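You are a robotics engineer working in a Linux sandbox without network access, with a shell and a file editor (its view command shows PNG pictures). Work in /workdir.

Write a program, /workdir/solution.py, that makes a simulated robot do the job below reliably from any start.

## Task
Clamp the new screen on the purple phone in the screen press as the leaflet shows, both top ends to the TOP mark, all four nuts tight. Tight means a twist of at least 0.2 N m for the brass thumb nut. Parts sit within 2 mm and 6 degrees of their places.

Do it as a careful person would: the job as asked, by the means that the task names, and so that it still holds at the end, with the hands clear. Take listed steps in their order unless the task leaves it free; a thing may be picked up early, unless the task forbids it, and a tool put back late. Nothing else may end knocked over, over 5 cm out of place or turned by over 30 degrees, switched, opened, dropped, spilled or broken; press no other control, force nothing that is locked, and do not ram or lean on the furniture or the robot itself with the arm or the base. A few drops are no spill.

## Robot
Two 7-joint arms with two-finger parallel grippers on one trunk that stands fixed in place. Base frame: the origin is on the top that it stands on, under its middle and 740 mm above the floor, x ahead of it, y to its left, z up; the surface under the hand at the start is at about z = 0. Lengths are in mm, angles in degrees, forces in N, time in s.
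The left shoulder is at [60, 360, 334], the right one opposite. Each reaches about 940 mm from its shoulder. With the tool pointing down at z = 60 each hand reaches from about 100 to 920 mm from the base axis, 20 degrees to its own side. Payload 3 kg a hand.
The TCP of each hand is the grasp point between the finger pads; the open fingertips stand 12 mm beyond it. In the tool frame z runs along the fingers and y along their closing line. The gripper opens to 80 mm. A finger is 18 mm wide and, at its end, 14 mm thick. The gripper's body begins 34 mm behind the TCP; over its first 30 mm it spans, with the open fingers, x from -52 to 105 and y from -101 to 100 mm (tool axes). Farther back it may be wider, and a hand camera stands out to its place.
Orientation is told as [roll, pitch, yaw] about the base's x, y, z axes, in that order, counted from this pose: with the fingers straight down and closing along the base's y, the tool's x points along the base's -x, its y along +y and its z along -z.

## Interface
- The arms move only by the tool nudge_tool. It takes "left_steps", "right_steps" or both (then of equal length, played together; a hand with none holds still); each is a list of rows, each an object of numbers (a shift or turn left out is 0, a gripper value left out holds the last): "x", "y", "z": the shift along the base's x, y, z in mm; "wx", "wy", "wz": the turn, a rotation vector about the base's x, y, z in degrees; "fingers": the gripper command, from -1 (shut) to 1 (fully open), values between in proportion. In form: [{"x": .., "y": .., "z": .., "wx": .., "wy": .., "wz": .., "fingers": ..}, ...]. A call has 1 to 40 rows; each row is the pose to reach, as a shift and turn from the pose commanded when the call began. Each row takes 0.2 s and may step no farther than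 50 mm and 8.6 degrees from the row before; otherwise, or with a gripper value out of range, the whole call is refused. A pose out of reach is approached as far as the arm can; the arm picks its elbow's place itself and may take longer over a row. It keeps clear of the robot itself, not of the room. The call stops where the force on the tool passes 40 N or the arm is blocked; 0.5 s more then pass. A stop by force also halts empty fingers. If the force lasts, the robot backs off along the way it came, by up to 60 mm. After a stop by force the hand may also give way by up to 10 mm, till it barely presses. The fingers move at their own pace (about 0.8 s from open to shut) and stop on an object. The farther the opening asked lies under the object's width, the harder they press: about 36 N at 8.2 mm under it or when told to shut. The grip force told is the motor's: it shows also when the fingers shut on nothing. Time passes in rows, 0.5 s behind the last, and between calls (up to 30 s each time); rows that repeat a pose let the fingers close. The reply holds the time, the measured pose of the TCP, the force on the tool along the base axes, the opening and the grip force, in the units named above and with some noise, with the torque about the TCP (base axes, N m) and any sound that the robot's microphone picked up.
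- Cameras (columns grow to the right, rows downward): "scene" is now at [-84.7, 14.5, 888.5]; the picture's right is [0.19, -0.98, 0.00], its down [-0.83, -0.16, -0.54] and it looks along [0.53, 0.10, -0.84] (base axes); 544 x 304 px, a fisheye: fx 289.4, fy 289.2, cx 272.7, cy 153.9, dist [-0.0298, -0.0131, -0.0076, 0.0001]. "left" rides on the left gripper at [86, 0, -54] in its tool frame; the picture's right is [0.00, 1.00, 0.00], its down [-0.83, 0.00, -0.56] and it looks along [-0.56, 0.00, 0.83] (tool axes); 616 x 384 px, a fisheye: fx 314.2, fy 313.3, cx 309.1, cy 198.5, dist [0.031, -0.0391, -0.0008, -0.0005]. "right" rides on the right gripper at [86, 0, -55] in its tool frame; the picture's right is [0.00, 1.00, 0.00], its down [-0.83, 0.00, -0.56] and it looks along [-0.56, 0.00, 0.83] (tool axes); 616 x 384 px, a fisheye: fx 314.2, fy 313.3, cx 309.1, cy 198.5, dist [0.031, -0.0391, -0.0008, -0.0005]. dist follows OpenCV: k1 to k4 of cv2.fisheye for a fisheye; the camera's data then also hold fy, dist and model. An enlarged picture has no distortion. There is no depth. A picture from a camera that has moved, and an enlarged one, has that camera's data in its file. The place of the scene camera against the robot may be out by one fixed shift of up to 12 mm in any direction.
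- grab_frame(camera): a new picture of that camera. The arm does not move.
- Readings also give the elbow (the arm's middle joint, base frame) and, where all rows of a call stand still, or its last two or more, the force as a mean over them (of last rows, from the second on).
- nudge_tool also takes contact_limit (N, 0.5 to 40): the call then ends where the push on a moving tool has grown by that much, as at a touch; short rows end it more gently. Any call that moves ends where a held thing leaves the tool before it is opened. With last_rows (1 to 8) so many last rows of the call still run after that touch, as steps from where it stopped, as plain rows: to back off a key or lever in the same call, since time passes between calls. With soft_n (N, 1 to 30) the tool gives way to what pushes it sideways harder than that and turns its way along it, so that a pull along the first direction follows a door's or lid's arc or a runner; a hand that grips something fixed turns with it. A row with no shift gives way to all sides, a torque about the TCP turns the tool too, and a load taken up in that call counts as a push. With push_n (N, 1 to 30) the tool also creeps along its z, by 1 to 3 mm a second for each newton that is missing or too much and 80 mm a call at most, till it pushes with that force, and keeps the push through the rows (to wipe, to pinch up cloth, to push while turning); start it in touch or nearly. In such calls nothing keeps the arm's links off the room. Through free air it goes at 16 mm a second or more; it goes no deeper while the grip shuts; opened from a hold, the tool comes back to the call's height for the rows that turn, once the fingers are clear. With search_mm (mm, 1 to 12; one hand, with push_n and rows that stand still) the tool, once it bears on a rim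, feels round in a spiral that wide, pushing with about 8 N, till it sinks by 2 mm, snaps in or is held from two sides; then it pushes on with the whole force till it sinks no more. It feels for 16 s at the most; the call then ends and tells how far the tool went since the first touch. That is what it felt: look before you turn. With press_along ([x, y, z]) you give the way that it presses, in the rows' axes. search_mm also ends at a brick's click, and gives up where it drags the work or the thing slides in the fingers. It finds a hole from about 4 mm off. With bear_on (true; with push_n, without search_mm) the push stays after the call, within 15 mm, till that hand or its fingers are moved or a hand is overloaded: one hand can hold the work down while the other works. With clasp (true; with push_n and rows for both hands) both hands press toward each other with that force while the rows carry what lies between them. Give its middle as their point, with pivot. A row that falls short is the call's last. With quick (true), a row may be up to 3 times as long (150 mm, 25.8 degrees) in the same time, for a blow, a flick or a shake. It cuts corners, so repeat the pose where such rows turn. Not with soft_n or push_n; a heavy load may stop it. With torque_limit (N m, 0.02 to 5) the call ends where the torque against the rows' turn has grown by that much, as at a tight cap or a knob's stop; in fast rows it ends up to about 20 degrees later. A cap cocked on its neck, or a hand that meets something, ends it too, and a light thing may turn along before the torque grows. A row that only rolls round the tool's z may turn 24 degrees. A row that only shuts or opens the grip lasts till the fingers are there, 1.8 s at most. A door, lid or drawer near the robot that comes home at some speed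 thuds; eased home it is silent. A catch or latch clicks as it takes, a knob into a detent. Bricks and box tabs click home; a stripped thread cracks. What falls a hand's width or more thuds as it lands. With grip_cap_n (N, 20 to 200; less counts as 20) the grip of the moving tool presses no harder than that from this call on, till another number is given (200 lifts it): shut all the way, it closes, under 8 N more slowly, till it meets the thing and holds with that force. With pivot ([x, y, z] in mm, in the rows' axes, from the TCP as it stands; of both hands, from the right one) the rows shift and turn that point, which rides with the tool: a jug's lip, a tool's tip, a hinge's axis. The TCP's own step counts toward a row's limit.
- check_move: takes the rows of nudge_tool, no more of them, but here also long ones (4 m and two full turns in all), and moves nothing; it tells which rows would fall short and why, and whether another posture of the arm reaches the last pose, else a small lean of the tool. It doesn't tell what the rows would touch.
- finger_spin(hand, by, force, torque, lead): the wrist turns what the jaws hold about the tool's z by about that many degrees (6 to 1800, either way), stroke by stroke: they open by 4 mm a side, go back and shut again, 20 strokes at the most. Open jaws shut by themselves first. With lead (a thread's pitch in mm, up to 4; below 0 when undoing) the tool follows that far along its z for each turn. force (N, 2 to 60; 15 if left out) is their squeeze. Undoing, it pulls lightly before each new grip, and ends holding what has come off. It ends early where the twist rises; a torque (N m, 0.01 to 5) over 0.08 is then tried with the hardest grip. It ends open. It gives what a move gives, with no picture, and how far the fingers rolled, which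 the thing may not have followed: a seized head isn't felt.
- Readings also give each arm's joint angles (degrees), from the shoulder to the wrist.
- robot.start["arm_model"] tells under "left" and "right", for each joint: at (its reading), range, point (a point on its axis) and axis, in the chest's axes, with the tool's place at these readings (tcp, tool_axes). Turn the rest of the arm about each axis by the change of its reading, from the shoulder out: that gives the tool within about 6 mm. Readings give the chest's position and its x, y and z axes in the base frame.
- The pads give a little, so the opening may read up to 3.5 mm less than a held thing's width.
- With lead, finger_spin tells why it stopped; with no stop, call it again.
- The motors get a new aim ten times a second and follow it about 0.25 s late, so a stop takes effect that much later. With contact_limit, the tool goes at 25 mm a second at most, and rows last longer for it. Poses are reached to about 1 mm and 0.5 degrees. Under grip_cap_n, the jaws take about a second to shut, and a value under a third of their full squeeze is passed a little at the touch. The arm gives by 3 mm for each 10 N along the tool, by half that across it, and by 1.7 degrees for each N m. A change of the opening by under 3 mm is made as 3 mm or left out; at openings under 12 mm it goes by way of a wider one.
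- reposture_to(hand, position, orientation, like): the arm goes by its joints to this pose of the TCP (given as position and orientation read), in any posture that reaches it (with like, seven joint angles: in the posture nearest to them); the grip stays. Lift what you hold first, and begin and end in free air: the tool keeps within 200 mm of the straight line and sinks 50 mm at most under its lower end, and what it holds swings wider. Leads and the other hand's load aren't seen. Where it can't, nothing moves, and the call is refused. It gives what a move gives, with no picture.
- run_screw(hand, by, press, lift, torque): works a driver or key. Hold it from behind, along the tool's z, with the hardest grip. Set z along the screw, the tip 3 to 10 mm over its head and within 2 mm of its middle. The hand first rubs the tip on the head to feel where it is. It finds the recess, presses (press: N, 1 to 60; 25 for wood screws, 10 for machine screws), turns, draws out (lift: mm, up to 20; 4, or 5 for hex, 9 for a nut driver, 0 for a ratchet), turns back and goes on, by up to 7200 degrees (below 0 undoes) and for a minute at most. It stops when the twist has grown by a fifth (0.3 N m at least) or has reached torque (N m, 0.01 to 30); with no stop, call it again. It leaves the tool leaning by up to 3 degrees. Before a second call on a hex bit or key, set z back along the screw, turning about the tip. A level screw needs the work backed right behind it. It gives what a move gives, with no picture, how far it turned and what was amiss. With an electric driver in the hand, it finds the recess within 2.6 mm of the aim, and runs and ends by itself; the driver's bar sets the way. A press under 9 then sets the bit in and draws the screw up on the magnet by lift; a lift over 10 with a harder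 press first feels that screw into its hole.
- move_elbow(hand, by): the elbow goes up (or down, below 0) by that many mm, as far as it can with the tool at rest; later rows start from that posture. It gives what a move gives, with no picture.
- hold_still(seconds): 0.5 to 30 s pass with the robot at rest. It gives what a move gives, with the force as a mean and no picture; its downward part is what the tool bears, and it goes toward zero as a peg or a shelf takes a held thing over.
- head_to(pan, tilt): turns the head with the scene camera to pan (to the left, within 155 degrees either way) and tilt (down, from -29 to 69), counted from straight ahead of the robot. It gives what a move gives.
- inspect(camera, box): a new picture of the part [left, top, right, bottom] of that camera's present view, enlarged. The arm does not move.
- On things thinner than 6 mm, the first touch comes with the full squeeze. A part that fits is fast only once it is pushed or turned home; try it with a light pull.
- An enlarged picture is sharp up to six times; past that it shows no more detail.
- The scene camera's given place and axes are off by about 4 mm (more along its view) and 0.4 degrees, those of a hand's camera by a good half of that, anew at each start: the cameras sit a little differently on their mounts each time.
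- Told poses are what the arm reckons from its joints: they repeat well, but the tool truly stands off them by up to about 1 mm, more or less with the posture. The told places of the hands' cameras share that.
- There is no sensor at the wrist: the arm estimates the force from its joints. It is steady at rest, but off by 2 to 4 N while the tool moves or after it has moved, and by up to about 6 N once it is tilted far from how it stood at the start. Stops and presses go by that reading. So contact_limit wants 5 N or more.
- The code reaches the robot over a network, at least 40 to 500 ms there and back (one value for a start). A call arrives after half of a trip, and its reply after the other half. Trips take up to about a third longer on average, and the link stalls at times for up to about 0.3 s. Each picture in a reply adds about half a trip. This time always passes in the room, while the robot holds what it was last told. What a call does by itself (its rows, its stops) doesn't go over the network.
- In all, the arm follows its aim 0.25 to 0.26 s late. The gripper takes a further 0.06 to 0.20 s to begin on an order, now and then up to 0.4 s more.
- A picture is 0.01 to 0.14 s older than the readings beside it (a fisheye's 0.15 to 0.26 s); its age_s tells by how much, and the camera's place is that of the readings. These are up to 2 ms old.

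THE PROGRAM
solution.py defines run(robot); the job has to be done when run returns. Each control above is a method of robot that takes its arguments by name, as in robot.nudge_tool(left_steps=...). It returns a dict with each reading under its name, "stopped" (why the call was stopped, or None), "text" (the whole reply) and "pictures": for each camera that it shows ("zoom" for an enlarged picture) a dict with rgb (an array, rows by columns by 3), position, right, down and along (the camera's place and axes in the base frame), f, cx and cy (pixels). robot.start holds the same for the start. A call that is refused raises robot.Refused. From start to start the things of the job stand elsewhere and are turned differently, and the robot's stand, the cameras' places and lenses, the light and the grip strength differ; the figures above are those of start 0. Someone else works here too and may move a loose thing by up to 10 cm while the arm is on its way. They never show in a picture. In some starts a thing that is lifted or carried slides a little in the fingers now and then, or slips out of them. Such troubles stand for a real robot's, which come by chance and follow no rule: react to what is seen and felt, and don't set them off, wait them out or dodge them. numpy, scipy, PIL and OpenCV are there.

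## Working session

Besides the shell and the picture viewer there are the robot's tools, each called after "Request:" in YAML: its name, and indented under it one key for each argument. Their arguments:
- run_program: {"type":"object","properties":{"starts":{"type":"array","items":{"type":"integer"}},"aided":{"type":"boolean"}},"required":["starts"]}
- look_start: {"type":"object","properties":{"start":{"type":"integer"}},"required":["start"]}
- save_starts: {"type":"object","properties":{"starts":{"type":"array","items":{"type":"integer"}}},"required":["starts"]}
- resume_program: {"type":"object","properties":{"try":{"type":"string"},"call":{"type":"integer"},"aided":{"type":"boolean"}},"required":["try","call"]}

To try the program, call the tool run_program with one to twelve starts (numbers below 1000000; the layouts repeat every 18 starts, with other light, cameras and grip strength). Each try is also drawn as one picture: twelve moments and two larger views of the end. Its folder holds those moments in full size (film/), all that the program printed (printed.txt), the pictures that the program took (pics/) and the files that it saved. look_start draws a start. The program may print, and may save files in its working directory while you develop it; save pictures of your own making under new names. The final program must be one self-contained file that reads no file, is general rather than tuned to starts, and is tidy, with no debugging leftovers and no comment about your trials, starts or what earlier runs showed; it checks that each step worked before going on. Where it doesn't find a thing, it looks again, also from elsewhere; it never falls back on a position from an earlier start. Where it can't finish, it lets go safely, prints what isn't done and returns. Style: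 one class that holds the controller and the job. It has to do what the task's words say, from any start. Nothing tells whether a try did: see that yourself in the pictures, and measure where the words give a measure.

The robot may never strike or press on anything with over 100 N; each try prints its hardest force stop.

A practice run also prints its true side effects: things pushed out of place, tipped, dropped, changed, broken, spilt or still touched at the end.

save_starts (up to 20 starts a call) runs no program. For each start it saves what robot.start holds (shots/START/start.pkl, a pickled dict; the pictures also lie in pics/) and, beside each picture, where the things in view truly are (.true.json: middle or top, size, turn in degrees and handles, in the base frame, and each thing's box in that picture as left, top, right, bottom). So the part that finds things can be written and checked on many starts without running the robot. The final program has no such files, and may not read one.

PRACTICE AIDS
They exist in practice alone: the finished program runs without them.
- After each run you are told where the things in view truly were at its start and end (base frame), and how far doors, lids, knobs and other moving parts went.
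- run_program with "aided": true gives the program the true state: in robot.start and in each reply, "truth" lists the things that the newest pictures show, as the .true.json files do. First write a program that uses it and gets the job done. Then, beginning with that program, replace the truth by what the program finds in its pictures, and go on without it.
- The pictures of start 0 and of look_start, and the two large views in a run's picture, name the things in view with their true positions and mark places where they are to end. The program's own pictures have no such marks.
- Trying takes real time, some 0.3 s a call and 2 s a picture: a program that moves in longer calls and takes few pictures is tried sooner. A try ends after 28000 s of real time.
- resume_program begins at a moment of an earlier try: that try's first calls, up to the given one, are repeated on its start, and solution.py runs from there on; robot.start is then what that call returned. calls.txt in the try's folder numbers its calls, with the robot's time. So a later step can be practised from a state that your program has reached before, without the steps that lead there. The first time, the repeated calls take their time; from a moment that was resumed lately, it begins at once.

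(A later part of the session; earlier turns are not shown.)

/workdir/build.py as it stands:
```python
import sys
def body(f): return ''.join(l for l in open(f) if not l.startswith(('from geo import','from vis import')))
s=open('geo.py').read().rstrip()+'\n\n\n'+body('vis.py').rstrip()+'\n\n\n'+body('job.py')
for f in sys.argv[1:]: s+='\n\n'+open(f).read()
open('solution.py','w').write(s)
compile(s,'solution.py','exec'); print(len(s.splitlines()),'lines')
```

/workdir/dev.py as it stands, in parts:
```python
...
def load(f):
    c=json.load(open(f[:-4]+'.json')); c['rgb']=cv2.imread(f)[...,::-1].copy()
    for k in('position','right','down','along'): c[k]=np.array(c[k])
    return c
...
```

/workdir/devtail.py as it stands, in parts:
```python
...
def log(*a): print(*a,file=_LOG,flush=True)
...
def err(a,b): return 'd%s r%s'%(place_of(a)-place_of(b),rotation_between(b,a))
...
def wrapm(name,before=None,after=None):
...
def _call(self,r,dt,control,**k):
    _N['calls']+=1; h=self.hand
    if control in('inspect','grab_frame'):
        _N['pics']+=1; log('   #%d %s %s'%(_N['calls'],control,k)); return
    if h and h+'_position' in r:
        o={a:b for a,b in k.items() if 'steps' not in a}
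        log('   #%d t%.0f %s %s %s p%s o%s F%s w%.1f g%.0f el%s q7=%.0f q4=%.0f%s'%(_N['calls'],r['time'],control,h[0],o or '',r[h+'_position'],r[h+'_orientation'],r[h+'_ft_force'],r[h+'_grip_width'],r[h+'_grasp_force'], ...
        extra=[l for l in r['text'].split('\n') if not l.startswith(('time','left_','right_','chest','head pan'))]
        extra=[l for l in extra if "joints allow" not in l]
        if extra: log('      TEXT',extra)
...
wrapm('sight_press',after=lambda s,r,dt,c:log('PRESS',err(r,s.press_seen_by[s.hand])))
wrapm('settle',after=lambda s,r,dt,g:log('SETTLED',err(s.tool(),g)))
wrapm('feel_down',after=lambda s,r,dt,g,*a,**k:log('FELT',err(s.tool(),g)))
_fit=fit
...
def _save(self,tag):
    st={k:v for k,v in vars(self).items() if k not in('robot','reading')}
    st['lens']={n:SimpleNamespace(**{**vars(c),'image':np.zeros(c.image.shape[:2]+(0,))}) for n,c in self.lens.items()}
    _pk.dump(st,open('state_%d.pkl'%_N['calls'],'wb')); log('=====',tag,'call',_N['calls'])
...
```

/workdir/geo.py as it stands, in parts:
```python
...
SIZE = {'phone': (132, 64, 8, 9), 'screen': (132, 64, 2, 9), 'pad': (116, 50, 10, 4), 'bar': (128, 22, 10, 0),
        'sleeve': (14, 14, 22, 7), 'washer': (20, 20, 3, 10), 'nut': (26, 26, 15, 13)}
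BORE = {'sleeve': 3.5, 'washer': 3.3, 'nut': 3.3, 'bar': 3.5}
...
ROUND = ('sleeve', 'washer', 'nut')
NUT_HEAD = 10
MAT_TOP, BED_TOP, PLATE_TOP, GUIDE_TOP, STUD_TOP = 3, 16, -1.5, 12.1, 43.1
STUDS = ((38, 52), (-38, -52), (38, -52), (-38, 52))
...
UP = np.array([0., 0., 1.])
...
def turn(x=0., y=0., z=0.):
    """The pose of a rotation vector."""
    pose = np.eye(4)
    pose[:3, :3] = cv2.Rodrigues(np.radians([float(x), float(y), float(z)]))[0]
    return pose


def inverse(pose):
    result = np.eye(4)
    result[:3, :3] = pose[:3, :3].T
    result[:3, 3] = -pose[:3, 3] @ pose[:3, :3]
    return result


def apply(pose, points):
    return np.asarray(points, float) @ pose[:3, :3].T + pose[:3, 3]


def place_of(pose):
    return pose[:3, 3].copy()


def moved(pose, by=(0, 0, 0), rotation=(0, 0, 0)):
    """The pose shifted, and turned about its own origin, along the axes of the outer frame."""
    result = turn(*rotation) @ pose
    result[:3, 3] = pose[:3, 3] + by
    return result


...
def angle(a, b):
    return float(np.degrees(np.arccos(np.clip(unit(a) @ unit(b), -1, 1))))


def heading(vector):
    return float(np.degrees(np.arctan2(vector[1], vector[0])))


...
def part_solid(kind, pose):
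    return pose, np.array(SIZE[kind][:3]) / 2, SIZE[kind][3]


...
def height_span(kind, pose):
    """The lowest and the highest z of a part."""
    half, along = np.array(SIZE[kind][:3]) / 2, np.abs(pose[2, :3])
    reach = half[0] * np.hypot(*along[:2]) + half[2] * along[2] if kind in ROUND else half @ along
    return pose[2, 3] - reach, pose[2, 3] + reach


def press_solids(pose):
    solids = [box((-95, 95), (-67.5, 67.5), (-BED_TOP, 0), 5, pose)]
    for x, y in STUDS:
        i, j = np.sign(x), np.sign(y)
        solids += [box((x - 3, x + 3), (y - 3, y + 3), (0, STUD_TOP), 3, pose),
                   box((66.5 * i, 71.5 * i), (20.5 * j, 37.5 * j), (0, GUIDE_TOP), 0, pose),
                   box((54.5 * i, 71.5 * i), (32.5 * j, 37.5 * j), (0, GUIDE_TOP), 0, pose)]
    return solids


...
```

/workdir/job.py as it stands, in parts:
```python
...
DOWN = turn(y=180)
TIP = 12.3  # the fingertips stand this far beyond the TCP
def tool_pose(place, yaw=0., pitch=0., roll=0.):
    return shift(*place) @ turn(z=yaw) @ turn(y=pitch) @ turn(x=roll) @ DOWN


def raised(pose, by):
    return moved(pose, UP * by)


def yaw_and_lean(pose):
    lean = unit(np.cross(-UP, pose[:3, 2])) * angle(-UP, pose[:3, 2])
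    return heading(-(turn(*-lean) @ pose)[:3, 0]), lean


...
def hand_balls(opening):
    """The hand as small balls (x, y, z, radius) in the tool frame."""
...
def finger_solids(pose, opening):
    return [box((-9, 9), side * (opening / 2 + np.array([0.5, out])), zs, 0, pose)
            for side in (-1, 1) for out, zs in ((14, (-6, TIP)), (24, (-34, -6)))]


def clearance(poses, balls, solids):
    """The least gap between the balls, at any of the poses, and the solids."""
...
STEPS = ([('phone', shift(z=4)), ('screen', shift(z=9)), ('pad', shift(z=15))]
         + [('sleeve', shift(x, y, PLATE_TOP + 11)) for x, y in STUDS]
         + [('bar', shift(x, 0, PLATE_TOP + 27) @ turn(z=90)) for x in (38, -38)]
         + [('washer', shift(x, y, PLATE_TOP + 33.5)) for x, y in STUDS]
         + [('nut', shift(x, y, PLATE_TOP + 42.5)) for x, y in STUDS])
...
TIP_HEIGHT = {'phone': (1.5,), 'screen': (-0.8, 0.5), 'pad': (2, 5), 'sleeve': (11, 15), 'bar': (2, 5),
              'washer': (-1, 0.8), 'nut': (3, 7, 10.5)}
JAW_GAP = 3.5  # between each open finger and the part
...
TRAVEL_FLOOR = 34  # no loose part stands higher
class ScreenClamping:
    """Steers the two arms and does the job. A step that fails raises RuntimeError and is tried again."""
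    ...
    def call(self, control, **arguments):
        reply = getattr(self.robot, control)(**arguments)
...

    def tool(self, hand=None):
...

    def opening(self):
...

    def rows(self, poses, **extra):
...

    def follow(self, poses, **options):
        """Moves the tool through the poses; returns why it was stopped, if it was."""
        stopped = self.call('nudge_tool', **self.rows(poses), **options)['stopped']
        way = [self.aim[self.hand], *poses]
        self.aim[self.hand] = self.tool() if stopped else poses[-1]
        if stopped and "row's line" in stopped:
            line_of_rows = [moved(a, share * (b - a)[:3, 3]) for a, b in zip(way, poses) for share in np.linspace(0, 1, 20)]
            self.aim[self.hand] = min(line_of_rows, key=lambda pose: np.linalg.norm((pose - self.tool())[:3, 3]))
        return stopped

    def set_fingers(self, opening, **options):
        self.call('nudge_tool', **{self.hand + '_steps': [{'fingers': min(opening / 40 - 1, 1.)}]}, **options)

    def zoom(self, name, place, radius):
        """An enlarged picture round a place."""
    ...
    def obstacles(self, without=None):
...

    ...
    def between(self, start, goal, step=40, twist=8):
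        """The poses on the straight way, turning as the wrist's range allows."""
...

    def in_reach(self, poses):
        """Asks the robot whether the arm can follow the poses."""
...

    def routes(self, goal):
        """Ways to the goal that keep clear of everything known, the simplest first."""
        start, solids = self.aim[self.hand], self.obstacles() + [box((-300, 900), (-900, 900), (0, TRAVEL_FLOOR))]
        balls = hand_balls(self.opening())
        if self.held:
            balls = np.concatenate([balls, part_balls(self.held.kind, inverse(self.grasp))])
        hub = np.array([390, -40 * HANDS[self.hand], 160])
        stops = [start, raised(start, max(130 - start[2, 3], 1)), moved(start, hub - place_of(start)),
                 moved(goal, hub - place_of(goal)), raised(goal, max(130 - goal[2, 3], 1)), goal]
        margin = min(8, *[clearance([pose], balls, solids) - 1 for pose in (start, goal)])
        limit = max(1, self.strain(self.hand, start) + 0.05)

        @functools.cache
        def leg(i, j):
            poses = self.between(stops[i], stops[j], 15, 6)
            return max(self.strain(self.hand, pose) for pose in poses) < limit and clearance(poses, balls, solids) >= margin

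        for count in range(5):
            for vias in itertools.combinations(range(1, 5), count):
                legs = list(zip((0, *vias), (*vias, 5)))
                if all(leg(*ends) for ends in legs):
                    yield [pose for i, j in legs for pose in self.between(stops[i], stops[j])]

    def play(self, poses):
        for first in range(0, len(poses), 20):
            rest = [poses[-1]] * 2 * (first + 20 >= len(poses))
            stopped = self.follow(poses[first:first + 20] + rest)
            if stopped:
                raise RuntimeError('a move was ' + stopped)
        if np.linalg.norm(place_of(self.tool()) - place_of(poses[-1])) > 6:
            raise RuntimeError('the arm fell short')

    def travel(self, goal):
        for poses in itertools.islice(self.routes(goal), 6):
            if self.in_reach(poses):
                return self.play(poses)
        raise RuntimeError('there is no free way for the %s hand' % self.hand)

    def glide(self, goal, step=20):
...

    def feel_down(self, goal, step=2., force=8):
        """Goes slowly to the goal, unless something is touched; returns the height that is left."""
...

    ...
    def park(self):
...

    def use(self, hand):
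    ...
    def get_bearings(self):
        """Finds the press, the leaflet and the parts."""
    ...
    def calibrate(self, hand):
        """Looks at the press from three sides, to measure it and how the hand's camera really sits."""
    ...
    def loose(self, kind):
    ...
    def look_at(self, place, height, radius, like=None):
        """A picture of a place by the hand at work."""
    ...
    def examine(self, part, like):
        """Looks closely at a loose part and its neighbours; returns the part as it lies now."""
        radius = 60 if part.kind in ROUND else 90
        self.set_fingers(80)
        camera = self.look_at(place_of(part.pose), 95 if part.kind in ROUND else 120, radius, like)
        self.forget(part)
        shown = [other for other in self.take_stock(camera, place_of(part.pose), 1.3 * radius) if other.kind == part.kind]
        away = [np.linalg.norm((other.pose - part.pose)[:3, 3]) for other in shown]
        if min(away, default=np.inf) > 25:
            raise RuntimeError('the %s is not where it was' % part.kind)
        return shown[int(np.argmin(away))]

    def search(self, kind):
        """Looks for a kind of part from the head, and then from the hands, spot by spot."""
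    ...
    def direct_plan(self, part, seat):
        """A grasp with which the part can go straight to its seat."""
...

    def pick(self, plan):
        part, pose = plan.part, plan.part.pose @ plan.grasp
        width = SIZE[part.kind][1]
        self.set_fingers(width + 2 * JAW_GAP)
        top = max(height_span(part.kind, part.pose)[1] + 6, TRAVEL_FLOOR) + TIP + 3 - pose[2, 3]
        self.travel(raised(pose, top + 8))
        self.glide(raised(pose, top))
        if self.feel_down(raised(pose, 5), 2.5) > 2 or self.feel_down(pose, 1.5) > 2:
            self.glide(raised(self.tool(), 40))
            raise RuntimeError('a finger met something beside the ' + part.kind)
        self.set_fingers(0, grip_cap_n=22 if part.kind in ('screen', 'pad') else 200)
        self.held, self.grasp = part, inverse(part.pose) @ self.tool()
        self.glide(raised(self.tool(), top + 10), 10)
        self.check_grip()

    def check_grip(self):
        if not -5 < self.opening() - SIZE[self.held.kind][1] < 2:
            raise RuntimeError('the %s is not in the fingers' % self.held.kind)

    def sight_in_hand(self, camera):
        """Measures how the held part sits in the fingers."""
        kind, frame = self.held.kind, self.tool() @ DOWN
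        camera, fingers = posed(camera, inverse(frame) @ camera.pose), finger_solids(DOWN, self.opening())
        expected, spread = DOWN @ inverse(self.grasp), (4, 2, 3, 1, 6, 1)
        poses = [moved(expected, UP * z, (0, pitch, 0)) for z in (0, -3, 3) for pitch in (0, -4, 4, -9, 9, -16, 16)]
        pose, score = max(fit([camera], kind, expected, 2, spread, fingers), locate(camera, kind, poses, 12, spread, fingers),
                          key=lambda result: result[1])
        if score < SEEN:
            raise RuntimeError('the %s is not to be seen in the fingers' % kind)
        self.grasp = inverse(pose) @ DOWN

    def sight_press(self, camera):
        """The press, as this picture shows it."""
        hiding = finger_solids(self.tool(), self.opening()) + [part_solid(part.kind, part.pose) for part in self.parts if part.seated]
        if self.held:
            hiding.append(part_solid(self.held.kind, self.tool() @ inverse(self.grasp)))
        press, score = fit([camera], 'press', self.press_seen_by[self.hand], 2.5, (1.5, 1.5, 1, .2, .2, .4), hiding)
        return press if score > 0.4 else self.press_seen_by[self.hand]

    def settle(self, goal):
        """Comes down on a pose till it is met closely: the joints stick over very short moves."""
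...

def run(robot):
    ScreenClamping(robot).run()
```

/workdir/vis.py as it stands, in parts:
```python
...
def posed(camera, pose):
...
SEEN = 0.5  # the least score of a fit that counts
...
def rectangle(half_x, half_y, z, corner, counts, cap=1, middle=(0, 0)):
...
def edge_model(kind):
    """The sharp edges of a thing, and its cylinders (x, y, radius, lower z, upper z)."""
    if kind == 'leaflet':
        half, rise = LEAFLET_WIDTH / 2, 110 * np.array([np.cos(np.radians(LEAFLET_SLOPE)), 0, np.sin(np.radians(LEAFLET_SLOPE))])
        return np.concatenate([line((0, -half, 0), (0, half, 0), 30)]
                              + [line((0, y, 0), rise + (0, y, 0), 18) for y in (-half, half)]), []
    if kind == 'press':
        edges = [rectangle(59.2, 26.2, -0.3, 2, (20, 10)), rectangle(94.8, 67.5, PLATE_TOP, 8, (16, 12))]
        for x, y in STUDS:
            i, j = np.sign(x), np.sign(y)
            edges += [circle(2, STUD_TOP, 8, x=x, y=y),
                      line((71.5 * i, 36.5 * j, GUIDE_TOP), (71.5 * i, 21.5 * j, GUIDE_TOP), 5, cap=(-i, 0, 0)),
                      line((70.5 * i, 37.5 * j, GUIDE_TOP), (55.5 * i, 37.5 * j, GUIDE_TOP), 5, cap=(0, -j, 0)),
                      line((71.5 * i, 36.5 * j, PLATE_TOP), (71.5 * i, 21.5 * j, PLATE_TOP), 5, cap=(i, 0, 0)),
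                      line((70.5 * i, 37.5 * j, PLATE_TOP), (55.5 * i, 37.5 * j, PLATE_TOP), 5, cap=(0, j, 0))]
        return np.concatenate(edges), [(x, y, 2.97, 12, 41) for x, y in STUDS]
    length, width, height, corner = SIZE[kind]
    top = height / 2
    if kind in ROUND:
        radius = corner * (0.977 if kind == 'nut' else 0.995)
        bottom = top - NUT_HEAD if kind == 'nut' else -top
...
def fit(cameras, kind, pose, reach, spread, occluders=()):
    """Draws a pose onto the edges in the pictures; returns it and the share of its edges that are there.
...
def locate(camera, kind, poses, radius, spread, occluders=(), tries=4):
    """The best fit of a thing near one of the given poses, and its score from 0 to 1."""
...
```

```bash
cd /workdir
python - <<'E'
s=open('geo.py').read()
s=s.replace("= 3, 16, -1.5, 12.1, 43.1","= 3, 15.5, -1.5, 12, 43")
s=s.replace("66.5 * i, 71.5 * i","66.3 * i, 71.3 * i").replace("54.5 * i, 71.5 * i","54.5 * i, 71.3 * i").replace("20.5 * j, 37.5 * j","20.5 * j, 37.3 * j").replace("32.5 * j, 37.5 * j","32.3 * j, 37.3 * j")
open('geo.py','w').write(s)
s=open('vis.py').read()
s=s.replace("rectangle(59.2, 26.2, -0.3, 2, (20, 10)), rectangle(94.8, 67.5, PLATE_TOP","rectangle(59, 26, 0, 2, (20, 10)), rectangle(94.5, 67.4, PLATE_TOP")
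s=s.replace("71.5 * i","71.3 * i").replace("37.5 * j","37.2 * j")
open('vis.py','w').write(s)
s=open('job.py').read()
a=s.index("    def pick(self, plan):"); b=s.index("def run(robot):")
s=s[:a]+'''    def pick(self, plan):
        part, pose = plan.part, plan.part.pose @ plan.grasp
        top = max(height_span(part.kind, part.pose)[1] + 6, TRAVEL_FLOOR) + TIP + 3 - pose[2, 3]
        self.travel(raised(pose, top + 8), SIZE[part.kind][1] + 2 * JAW_GAP, [raised(pose, top)])
        if self.feel_down(pose, 2) > 2:
            self.glide(raised(self.tool(), 40))
            raise RuntimeError('a finger met something beside the ' + part.kind)
        self.set_fingers(0, grip_cap_n=22 if part.kind in ('screen', 'pad') else 200)
        self.held, self.grasp = part, inverse(part.pose) @ self.tool()
        self.glide(raised(pose, top + 10), 10)
        self.check_grip()

    def check_grip(self):
        if not -5 < self.opening() - SIZE[self.held.kind][1] < 2:
            raise RuntimeError('the %s is not in the fingers' % self.held.kind)

    def sight_in_hand(self, camera):
        """Measures how the held part sits in the fingers."""
        kind, frame = self.held.kind, self.tool() @ DOWN
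        camera, fingers = posed(camera, inverse(frame) @ camera.pose), finger_solids(DOWN, self.opening())
        expected, spread = DOWN @ inverse(self.grasp), (4, 2, 3, 1, 6, 1)
        poses = [moved(expected, UP * z, (0, pitch, 0)) for z in (0, -3, 3) for pitch in (0, -4, 4, -9, 9, -16, 16)]
        pose, score = max(fit([camera], kind, expected, 2, spread, fingers), locate(camera, kind, poses, 12, spread, fingers),
                          key=lambda result: result[1])
        if score < SEEN:
            raise RuntimeError('the %s is not to be seen in the fingers' % kind)
        self.grasp = inverse(pose) @ DOWN

    def sight_press(self, camera):
        """The press, as this picture shows it."""
        hiding = finger_solids(self.tool(), self.opening()) + [part_solid(part.kind, part.pose) for part in self.parts if part.seated]
        if self.held:
            hiding.append(part_solid(self.held.kind, self.tool() @ inverse(self.grasp)))
        press, score = fit([camera], 'press', self.press_seen_by[self.hand], 2.5, (1.5, 1.5, 1, .2, .2, .4), hiding)
        return press if score > 0.4 else self.press_seen_by[self.hand]

    def seat_part(self, seat):
        """Lowers the held part to its seat."""
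        kind = self.held.kind
        underside = seat[2, 3] - SIZE[kind][2] / 2
        entry = max((STUD_TOP if kind in BORE else GUIDE_TOP) - underside, 0)
        goal = self.press_seen_by[self.hand] @ seat @ self.grasp
        self.travel(raised(goal, STUD_TOP + 12 - underside), then=self.between(raised(goal, STUD_TOP + 12 - underside), raised(goal, entry + 12), 10))
        for attempt in range(4):
            self.check_grip()
            camera = self.zoom(self.hand, apply(self.tool(), (0, 0, 25)), 110)
            self.sight_in_hand(camera if kind not in ROUND else self.zoom(self.hand, apply(self.tool(), (0, 0, 10)), 30))
            goal = self.sight_press(camera) @ seat @ self.grasp
            self.play([raised(goal, entry + z) for z in (12, 8, 4)])
            if kind == 'nut':
                return
            if self.feel_down(raised(goal, -1), 1.5, 10) < 2.5 - min(TIP_HEIGHT[kind][0] - 1, 0):
                return
            self.glide(raised(goal, entry + 12), 10)
        raise RuntimeError('the %s does not go down to its seat' % kind)

    def let_go(self):
        self.set_fingers(self.opening() + 2 * JAW_GAP + 2)
        self.held.pose = self.tool() @ inverse(self.grasp)
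        self.held = None
        self.glide(raised(self.aim[self.hand], max(95 - self.tool()[2, 3], 25)), 8)

    def confirm(self, part, seat):
        """Checks that a part sits in its seat."""
        target = self.press_seen_by[self.hand] @ seat
        camera = self.look_at(place_of(target), 85 if part.kind in ROUND else 115, 50 if part.kind in ROUND else 110, self.tool())
        hiding = press_solids(self.press)[1:] + [part_solid(other.kind, other.pose) for other in self.parts if other.seated]
        pose, score = fit([camera], part.kind, target, 3, (3, 3, 3, 4, 4, 4), hiding)
        error = inverse(target) @ pose
        if score < SEEN or np.linalg.norm(error[:2, 3]) > 2.5 or abs(error[2, 3]) > 3.5 or angle(error[:3, 2], UP) > 5:
            raise RuntimeError('the %s does not sit in its place' % part.kind)
        part.pose, part.seated = self.press @ seat, True

    def install(self, kind, seat):
        if not self.loose(kind):
            self.search(kind)
        plans = [self.direct_plan(part, seat) for part in self.loose(kind)]
        plan = min(filter(None, plans), key=lambda plan: plan.cost)
        if plan.hand not in self.press_seen_by:
            self.calibrate(plan.hand)
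        self.use(plan.hand)
        part = self.examine(plan.part, plan.part.pose @ plan.grasp)
        plan = self.direct_plan(part, seat)
        self.use(plan.hand)
        self.pick(plan)
        seat = inverse(self.press) @ plan.target
        self.seat_part(seat)
        if kind == 'nut':
            return
        self.let_go()
        self.confirm(part, seat)

    def run(self):
        self.get_bearings()
        for kind, seat in STEPS:
            self.install(kind, seat)
        self.park()


'''+s[b:]
s=s.replace('''    def follow(self, poses, **options):
        """Moves the tool through the poses; returns why it was stopped, if it was."""
        stopped = self.call('nudge_tool', **self.rows(poses), **options)['stopped']''','''    def follow(self, poses, opening=None, **options):
        """Moves the tool through the poses; returns why it was stopped, if it was."""
        fingers = {} if opening is None else {'fingers': min(opening / 40 - 1, 1.)}
        stopped = self.call('nudge_tool', **self.rows(poses, **fingers), **options)['stopped']''')
s=s.replace('''        self.call('nudge_tool', **{self.hand + '_steps': [{'fingers': min(opening / 40 - 1, 1.)}]}, **options)''','''        self.follow([self.aim[self.hand]], opening, **options)''')
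s=s.replace('''    def play(self, poses):
        for first in range(0, len(poses), 20):
            rest = [poses[-1]] * 2 * (first + 20 >= len(poses))
            stopped = self.follow(poses[first:first + 20] + rest)''','''    def play(self, poses, opening=None):
        for first in range(0, len(poses), 20):
            rest = [poses[-1]] * 2 * (first + 20 >= len(poses))
            stopped = self.follow(poses[first:first + 20] + rest, opening)''')
s=s.replace('''    def travel(self, goal):
        for poses in itertools.islice(self.routes(goal), 6):
            if self.in_reach(poses):
                return self.play(poses)''','''    def travel(self, goal, opening=None, then=()):
        for poses in itertools.islice(self.routes(goal), 6):
            if self.in_reach([*poses, *then]):
                return self.play([*poses, *then], opening)''')
s=s.replace('''                    self.play(poses)
                    return self.zoom''','''                    self.play(poses, 80)
                    return self.zoom''')
s=s.replace('''        self.set_fingers(80)
        camera = self.look_at(place_of(part.pose)''','''        camera = self.look_at(place_of(part.pose)''')
s=s.replace("balls = hand_balls(self.opening())\n        if self.held:","balls = np.concatenate([hand_balls(self.opening()), hand_balls(self.opening() if self.held else 80)[:320]])\n        if self.held:")
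open('job.py','w').write(s)
s=open('devtail.py').read()
s=s.replace("wrapm('settle',after=lambda s,r,dt,g:log('SETTLED',err(s.tool(),g)))\n","")
s=s.replace('''        extra=[l for l in extra if "joints allow" not in l]''','''        extra=[l for l in extra if "joints allow" not in l and not l.startswith(('stops so far','stopped in row'))]''')
s=s.replace("' STOP '+r['stopped'] if r['stopped'] else ''","' STOP '+r['stopped'].replace('the force on the tool','F')[:90] if r['stopped'] else ''")
open('devtail.py','w').write(s)
E
cat > exp.py <<'E'
def job(j):
    j.get_bearings()
    for kind,seat in STEPS[:14]: j.install(kind,seat)
    _save(j,'end')
E
python build.py devtail.py exp.py
```

```text
1173 lines
```

Request:
run_program:
  starts: [10,9,16]
  aided: true

```text
start 10: the program ran to its end; ended at 25 s after 21 calls; force stops 0; side effects: none; picture: runs/013_start10/film.png
truly, at the start (base frame, mm): purple phone body middle [273.0, 220.0, 14.0], turned -88.0 degrees; replacement screen middle [358.0, 220.0, 11.0], turned -92.0 degrees; yellow pressure pad middle [485.0, 257.0, 8.0], turned 158.0 degrees; red clamp bar middle [303.0, -165.0, 8.0], turned -90.0 degrees; red clamp bar middle [303.0, -220.0, 8.0], turned -88.0 degrees; white stop sleeve middle [474.0, 13.0, 14.0], turned 114.0 degrees; thick washer middle [268.0, -280.0, 12.0], turned -90.0 degrees; white stop sleeve middle [434.0, 156.0, 14.0], turned -15.0 degrees; thick washer middle [268.0, -325.0, 12.0], turned -90.0 degrees; white stop sleeve middle [403.0, -128.0, 14.0], turned -113.0 degrees; thick washer middle [328.0, -280.0, 12.0], turned -90.0 degrees; white stop sleeve middle [412.0, 22.0, 14.0], turned -80.0 degrees; thick washer middle [328.0, -325.0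, 12.0], turned -90.0 degrees; brass thumb nut middle [472.0, 68.0, 11.0], turned -31.0 degrees; brass thumb nut middle [443.0, -215.0, 11.0], turned 134.0 degrees; brass thumb nut middle [213.0, -314.0, 9.0], turned -137.0 degrees
truly, at the end (base frame, mm): purple phone body middle [273.0, 220.0, 14.0], turned -88.0 degrees; replacement screen middle [358.0, 220.0, 11.0], turned -92.0 degrees; yellow pressure pad middle [485.0, 257.0, 8.0], turned 158.0 degrees; red clamp bar middle [303.0, -165.0, 8.0], turned -90.0 degrees; red clamp bar middle [303.0, -220.0, 8.0], turned -88.0 degrees; white stop sleeve middle [474.0, 13.0, 14.0], turned 114.0 degrees; thick washer middle [268.0, -280.0, 12.0], turned -90.0 degrees; white stop sleeve middle [434.0, 156.0, 14.0], turned -15.0 degrees; thick washer middle [268.0, -325.0, 12.0], turned -90.0 degrees; white stop sleeve middle [403.0, -128.0, 14.0], turned -113.0 degrees; thick washer middle [328.0, -280.0, 12.0], turned -90.0 degrees; white stop sleeve middle [412.0, 22.0, 14.0], turned -80.0 degrees; thick washer middle [328.0, -325.0, 12.0], turned -90.0 degrees; brass thumb nut middle [472.0, 68.0, 11.0], turned -31.0 degrees; brass thumb nut middle [443.0, -215.0, 11.0], turned 134.0 degrees; brass thumb nut middle [213.0, -314.0, 9.0], turned -137.0 degrees
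line 1164, in run
    job(j)
    ~~~^^^
  File "solution.py", line 1172, in job
    for kind,seat in STEPS[:14]: j.install(kind,seat)
                                 ~~~~~~~~~^^^^^^^^^^^
  File "solution.py", line 1105, in g
    r=f(self,*a,**k)
  File "solution.py", line 1065, in install
    plan = min(filter(None, plans), key=lambda plan: plan.cost)
ValueError: min() iterable argument is empty

calls {'calls': 21, 'pics': 7} cpu 19 real 52

start 9: the program ran to its end; ended at 27 s after 21 calls; force stops 0; side effects: none; picture: runs/013_start9/film.png
truly, at the start (base frame, mm): purple phone body middle [273.0, 170.0, 14.0], turned -88.0 degrees; replacement screen middle [358.0, 170.0, 11.0], turned -92.0 degrees; yellow pressure pad middle [475.0, 257.0, 8.0], turned -162.0 degrees; red clamp bar middle [303.0, -215.0, 8.0], turned -90.0 degrees; red clamp bar middle [232.0, -273.0, 8.0], turned -86.0 degrees; white stop sleeve middle [496.0, -156.0, 14.0], turned 95.0 degrees; thick washer middle [268.0, -330.0, 12.0], turned -90.0 degrees; white stop sleeve middle [489.0, -217.0, 14.0], turned -55.0 degrees; thick washer middle [268.0, -375.0, 12.0], turned -90.0 degrees; white stop sleeve middle [474.0, 48.0, 14.0], turned 52.0 degrees; thick washer middle [328.0, -330.0, 12.0], turned -90.0 degrees; white stop sleeve middle [396.0, 80.0, 14.0], turned 99.0 degrees; thick washer middle [328.0, -375.0, 12.0], turned -90.0 degrees; brass thumb nut middle [436.0, -118.0, 11.0], turned 133.0 degrees; brass thumb nut middle [370.0, -265.0, 11.0], turned 89.0 degrees; brass thumb nut middle [507.0, -408.0, 8.0], turned 106.0 degrees
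truly, at the end (base frame, mm): purple phone body middle [273.0, 170.0, 14.0], turned -88.0 degrees; replacement screen middle [358.0, 170.0, 11.0], turned -92.0 degrees; yellow pressure pad middle [475.0, 257.0, 8.0], turned -162.0 degrees; red clamp bar middle [303.0, -215.0, 8.0], turned -90.0 degrees; red clamp bar middle [232.0, -273.0, 8.0], turned -86.0 degrees; white stop sleeve middle [496.0, -156.0, 14.0], turned 95.0 degrees; thick washer middle [268.0, -330.0, 12.0], turned -90.0 degrees; white stop sleeve middle [489.0, -217.0, 14.0], turned -55.0 degrees; thick washer middle [268.0, -375.0, 12.0], turned -90.0 degrees; white stop sleeve middle [474.0, 48.0, 14.0], turned 52.0 degrees; thick washer middle [328.0, -330.0, 12.0], turned -90.0 degrees; white stop sleeve middle [396.0, 80.0, 14.0], turned 99.0 degrees; thick washer middle [328.0, -375.0, 12.0], turned -90.0 degrees; brass thumb nut middle [436.0, -118.0, 11.0], turned 133.0 degrees; brass thumb nut middle [370.0, -265.0, 11.0], turned 89.0 degrees; brass thumb nut middle [507.0, -408.0, 8.0], turned 106.0 degrees
line 1164, in run
    job(j)
    ~~~^^^
  File "solution.py", line 1172, in job
    for kind,seat in STEPS[:14]: j.install(kind,seat)
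                                 ~~~~~~~~~^^^^^^^^^^^
  File "solution.py", line 1105, in g
    r=f(self,*a,**k)
  File "solution.py", line 1065, in install
    plan = min(filter(None, plans), key=lambda plan: plan.cost)
ValueError: min() iterable argument is empty

calls {'calls': 21, 'pics': 7} cpu 15 real 49

start 16: the program ran to its end; ended at 25 s after 21 calls; force stops 0; side effects: none; picture: runs/013_start16/film.png
truly, at the start (base frame, mm): purple phone body middle [273.0, 270.0, 14.0], turned -88.0 degrees; replacement screen middle [358.0, 270.0, 11.0], turned -92.0 degrees; yellow pressure pad middle [443.0, 270.0, 8.0], turned -87.0 degrees; red clamp bar middle [254.0, -118.0, 8.0], turned 88.0 degrees; red clamp bar middle [303.0, -170.0, 8.0], turned -88.0 degrees; white stop sleeve middle [480.0, -60.0, 14.0], turned -132.0 degrees; thick washer middle [268.0, -230.0, 12.0], turned -90.0 degrees; white stop sleeve middle [410.0, -143.0, 14.0], turned 124.0 degrees; thick washer middle [268.0, -275.0, 12.0], turned -90.0 degrees; white stop sleeve middle [413.0, -46.0, 14.0], turned 79.0 degrees; thick washer middle [328.0, -230.0, 12.0], turned -90.0 degrees; white stop sleeve middle [424.0, 172.0, 14.0], turned 174.0 degrees; thick washer middle [328.0, -275.0, 12.0], turned -90.0 degrees; brass thumb nut middle [479.0, -183.0, 11.0], turned 114.0 degrees; brass thumb nut middle [371.0, -116.0, 11.0], turned -69.0 degrees; brass thumb nut middle [430.0, -314.0, 10.0], turned -78.0 degrees
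truly, at the end (base frame, mm): purple phone body middle [273.0, 270.0, 14.0], turned -88.0 degrees; replacement screen middle [358.0, 270.0, 11.0], turned -92.0 degrees; yellow pressure pad middle [443.0, 270.0, 8.0], turned -87.0 degrees; red clamp bar middle [254.0, -118.0, 8.0], turned 88.0 degrees; red clamp bar middle [303.0, -170.0, 8.0], turned -88.0 degrees; white stop sleeve middle [480.0, -60.0, 14.0], turned -132.0 degrees; thick washer middle [268.0, -230.0, 12.0], turned -90.0 degrees; white stop sleeve middle [410.0, -143.0, 14.0], turned 124.0 degrees; thick washer middle [268.0, -275.0, 12.0], turned -90.0 degrees; white stop sleeve middle [413.0, -46.0, 14.0], turned 79.0 degrees; thick washer middle [328.0, -230.0, 12.0], turned -90.0 degrees; white stop sleeve middle [424.0, 172.0, 14.0], turned 174.0 degrees; thick washer middle [328.0, -275.0, 12.0], turned -90.0 degrees; brass thumb nut middle [479.0, -183.0, 11.0], turned 114.0 degrees; brass thumb nut middle [371.0, -116.0, 11.0], turned -69.0 degrees; brass thumb nut middle [430.0, -314.0, 10.0], turned -78.0 degrees
line 1164, in run
    job(j)
    ~~~^^^
  File "solution.py", line 1172, in job
    for kind,seat in STEPS[:14]: j.install(kind,seat)
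                                 ~~~~~~~~~^^^^^^^^^^^
  File "solution.py", line 1105, in g
    r=f(self,*a,**k)
  File "solution.py", line 1065, in install
    plan = min(filter(None, plans), key=lambda plan: plan.cost)
ValueError: min() iterable argument is empty

calls {'calls': 21, 'pics': 7} cpu 16 real 46
```

```bash
cd /workdir && grep -v '^   #' runs/013_start10/log.txt | cut -c1-150 | head -40
cat > st.py <<'E'
from job import *
import pickle
np.set_printoptions(suppress=True,precision=2,linewidth=170)
def desc(p): return '%s yaw %.1f tilt %.1f'%(place_of(p),heading(p[:3,0]),angle(p[:3,2],UP))
def tdesc(p): y,l=yaw_and_lean(p); return '%s yaw %.1f lean %s'%(place_of(p),y,l[:2])
def state(f):
    j=ScreenClamping.__new__(ScreenClamping); vars(j).update(pickle.load(open(f,'rb'))); return j
E
python - <<'E'
from st import *
j=state('runs/013_start10/state_21.pkl')
p=j.loose('phone')[0]; g=tool_pose((0,0,1.5-4+12.3),0)
b=hand_balls(71)
for i,s in enumerate(j.obstacles(p)):
    for nm,P in(('pick',p.pose@g),('pick2',p.pose@turn(z=180)@g),('put',raised(j.press@STEPS[0][1]@g,1.5))):
        c=clearance([P],b,[s])
        if c<2: print(nm,i,c,place_of(s[0]),s[1])
E
```

```text
CAL right d[-1.08  0.64 -0.89] r[0.07 0.1  0.08] [313.84 -15.41  15.5 ] yaw -89.9 tilt 0.0 0.5s
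  fit get_bearings leaflet 0.73 d[ 1.79  0.11 -0.1 ] r[-0.06  0.01  0.02]
STOCK 7.3s 
     phone [276.36 221.27   7.  ] yaw -87.9 tilt 0.0 0.78 TRUE [273.0, 220.0, 14.0] yaw -88.0 tilt 0 
     screen [357.42 219.64  11.  ] yaw -92.2 tilt 0.0 0.85 TRUE [358.0, 220.0, 11.0] yaw -92.0 tilt 0 
     pad [486.24 256.26   8.  ] yaw 158.2 tilt 0.0 0.89 TRUE [485.0, 257.0, 8.0] yaw 158.0 tilt 0 
     bar [ 302.92 -220.45    8.  ] yaw 1.9 tilt 0.0 0.91 TRUE [303.0, -220.0, 8.0] yaw -88.0 tilt 0 
     bar [ 302.97 -165.64    8.  ] yaw 179.9 tilt 0.0 0.84 TRUE [303.0, -165.0, 8.0] yaw -90.0 tilt 0 
     nut [ 497.87 -260.55    7.5 ] yaw 0.0 tilt 0.0 0.79 TRUE [443.0, -215.0, 11.0] yaw 134.0 tilt 0 
     nut [472.14  67.14  10.5 ] yaw 0.0 tilt 0.0 0.80 TRUE [472.0, 68.0, 11.0] yaw -31.0 tilt 0 
     nut [ 443.06 -215.63   10.5 ] yaw 0.0 tilt 0.0 0.79 TRUE [443.0, -215.0, 11.0] yaw 134.0 tilt 0 
     sleeve [474.84  12.27  14.  ] yaw 0.0 tilt 0.0 0.86 TRUE [474.0, 13.0, 14.0] yaw 114.0 tilt 0 
     sleeve [435.21 155.48  14.  ] yaw 0.0 tilt 0.0 0.84 TRUE [434.0, 156.0, 14.0] yaw -15.0 tilt 0 
     sleeve [412.7   21.25  14.  ] yaw 0.0 tilt 0.0 0.85 TRUE [412.0, 22.0, 14.0] yaw -80.0 tilt 0 
     sleeve [ 403.47 -128.68   14.  ] yaw 0.0 tilt 0.0 0.85 TRUE [403.0, -128.0, 14.0] yaw -113.0 tilt 0 
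     sleeve [279.73 -97.46  23.  ] yaw -91.1 tilt 89.9 0.71 TRUE [403.0, -128.0, 14.0] yaw -113.0 tilt 0 
     washer [ 331.18 -282.35    4.5 ] yaw 0.0 tilt 0.0 0.85 TRUE [328.0, -280.0, 12.0] yaw -90.0 tilt 0 
     washer [ 267.89 -279.73   11.5 ] yaw 0.0 tilt 0.0 0.86 TRUE [268.0, -280.0, 12.0] yaw -90.0 tilt 0
STOCK 2.4s 
     screen [357.47 219.65  11.  ] yaw -92.3 tilt 0.0 0.87 TRUE [358.0, 220.0, 11.0] yaw -92.0 tilt 0 
     sleeve [435.12 155.56  14.  ] yaw 0.0 tilt 0.0 0.86 TRUE [434.0, 156.0, 14.0] yaw -15.0 tilt 0 
     sleeve [412.86  21.37  14.  ] yaw 0.0 tilt 0.0 0.86 TRUE [412.0, 22.0, 14.0] yaw -80.0 tilt 0
STOCK 7.1s 
     bar [ 302.96 -220.4     8.  ] yaw 1.9 tilt 0.0 0.92 TRUE [303.0, -220.0, 8.0] yaw -88.0 tilt 0 
     bar [ 303.08 -165.65    8.  ] yaw -0.2 tilt 0.0 0.85 TRUE [303.0, -165.0, 8.0] yaw -90.0 tilt 0 
     nut [ 212.74 -317.18    7.5 ] yaw 0.0 tilt 0.0 0.84 TRUE [213.0, -314.0, 9.0] yaw -137.0 tilt 18 
     sleeve [ 403.46 -128.7    14.  ] yaw 0.0 tilt 0.0 0.86 TRUE [403.0, -128.0, 14.0] yaw -113.0 tilt 0 
     sleeve [276.41 -40.77  23.09] yaw -96.0 tilt 89.9 0.59 TRUE [412.0, 22.0, 14.0] yaw -80.0 tilt 0 
     washer [ 270.51 -327.37    4.5 ] yaw 0.0 tilt 0.0 0.83 TRUE [268.0, -325.0, 12.0] yaw -90.0 tilt 0 
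     washer [ 330.71 -327.59    4.5 ] yaw 0.0 tilt 0.0 0.82 TRUE [328.0, -325.0, 12.0] yaw -90.0 tilt 0 
     washer [ 267.45 -279.96   11.5 ] yaw 0.0 tilt 0.0 0.86 TRUE [268.0, -280.0, 12.0] yaw -90.0 tilt 0
===== phone [0. 0.] call 21
PLAN 0.0s phone [276.36 221.27   7.  ] None
Traceback (most recent call last):
  File "solution.py", line 1164, in run
    job(j)
    ~~~^^^
  File "solution.py", line 1172, in job
    for kind,seat in STEPS[:14]: j.install(kind,seat)
                                 ~~~~~~~~~^^^^^^^^^^^
pick 20 0.1999999999999993 [357.47 219.65  11.  ] [66. 32.  1.]
pick2 20 0.1999999999999993 [357.47 219.65  11.  ] [66. 32.  1.]
pick 38 1.4999999999999942 [352.84 -15.36   1.5 ] [335.  139.    1.5]
pick2 38 1.4999999999999942 [352.84 -15.36   1.5 ] [335.  139.    1.5]
```

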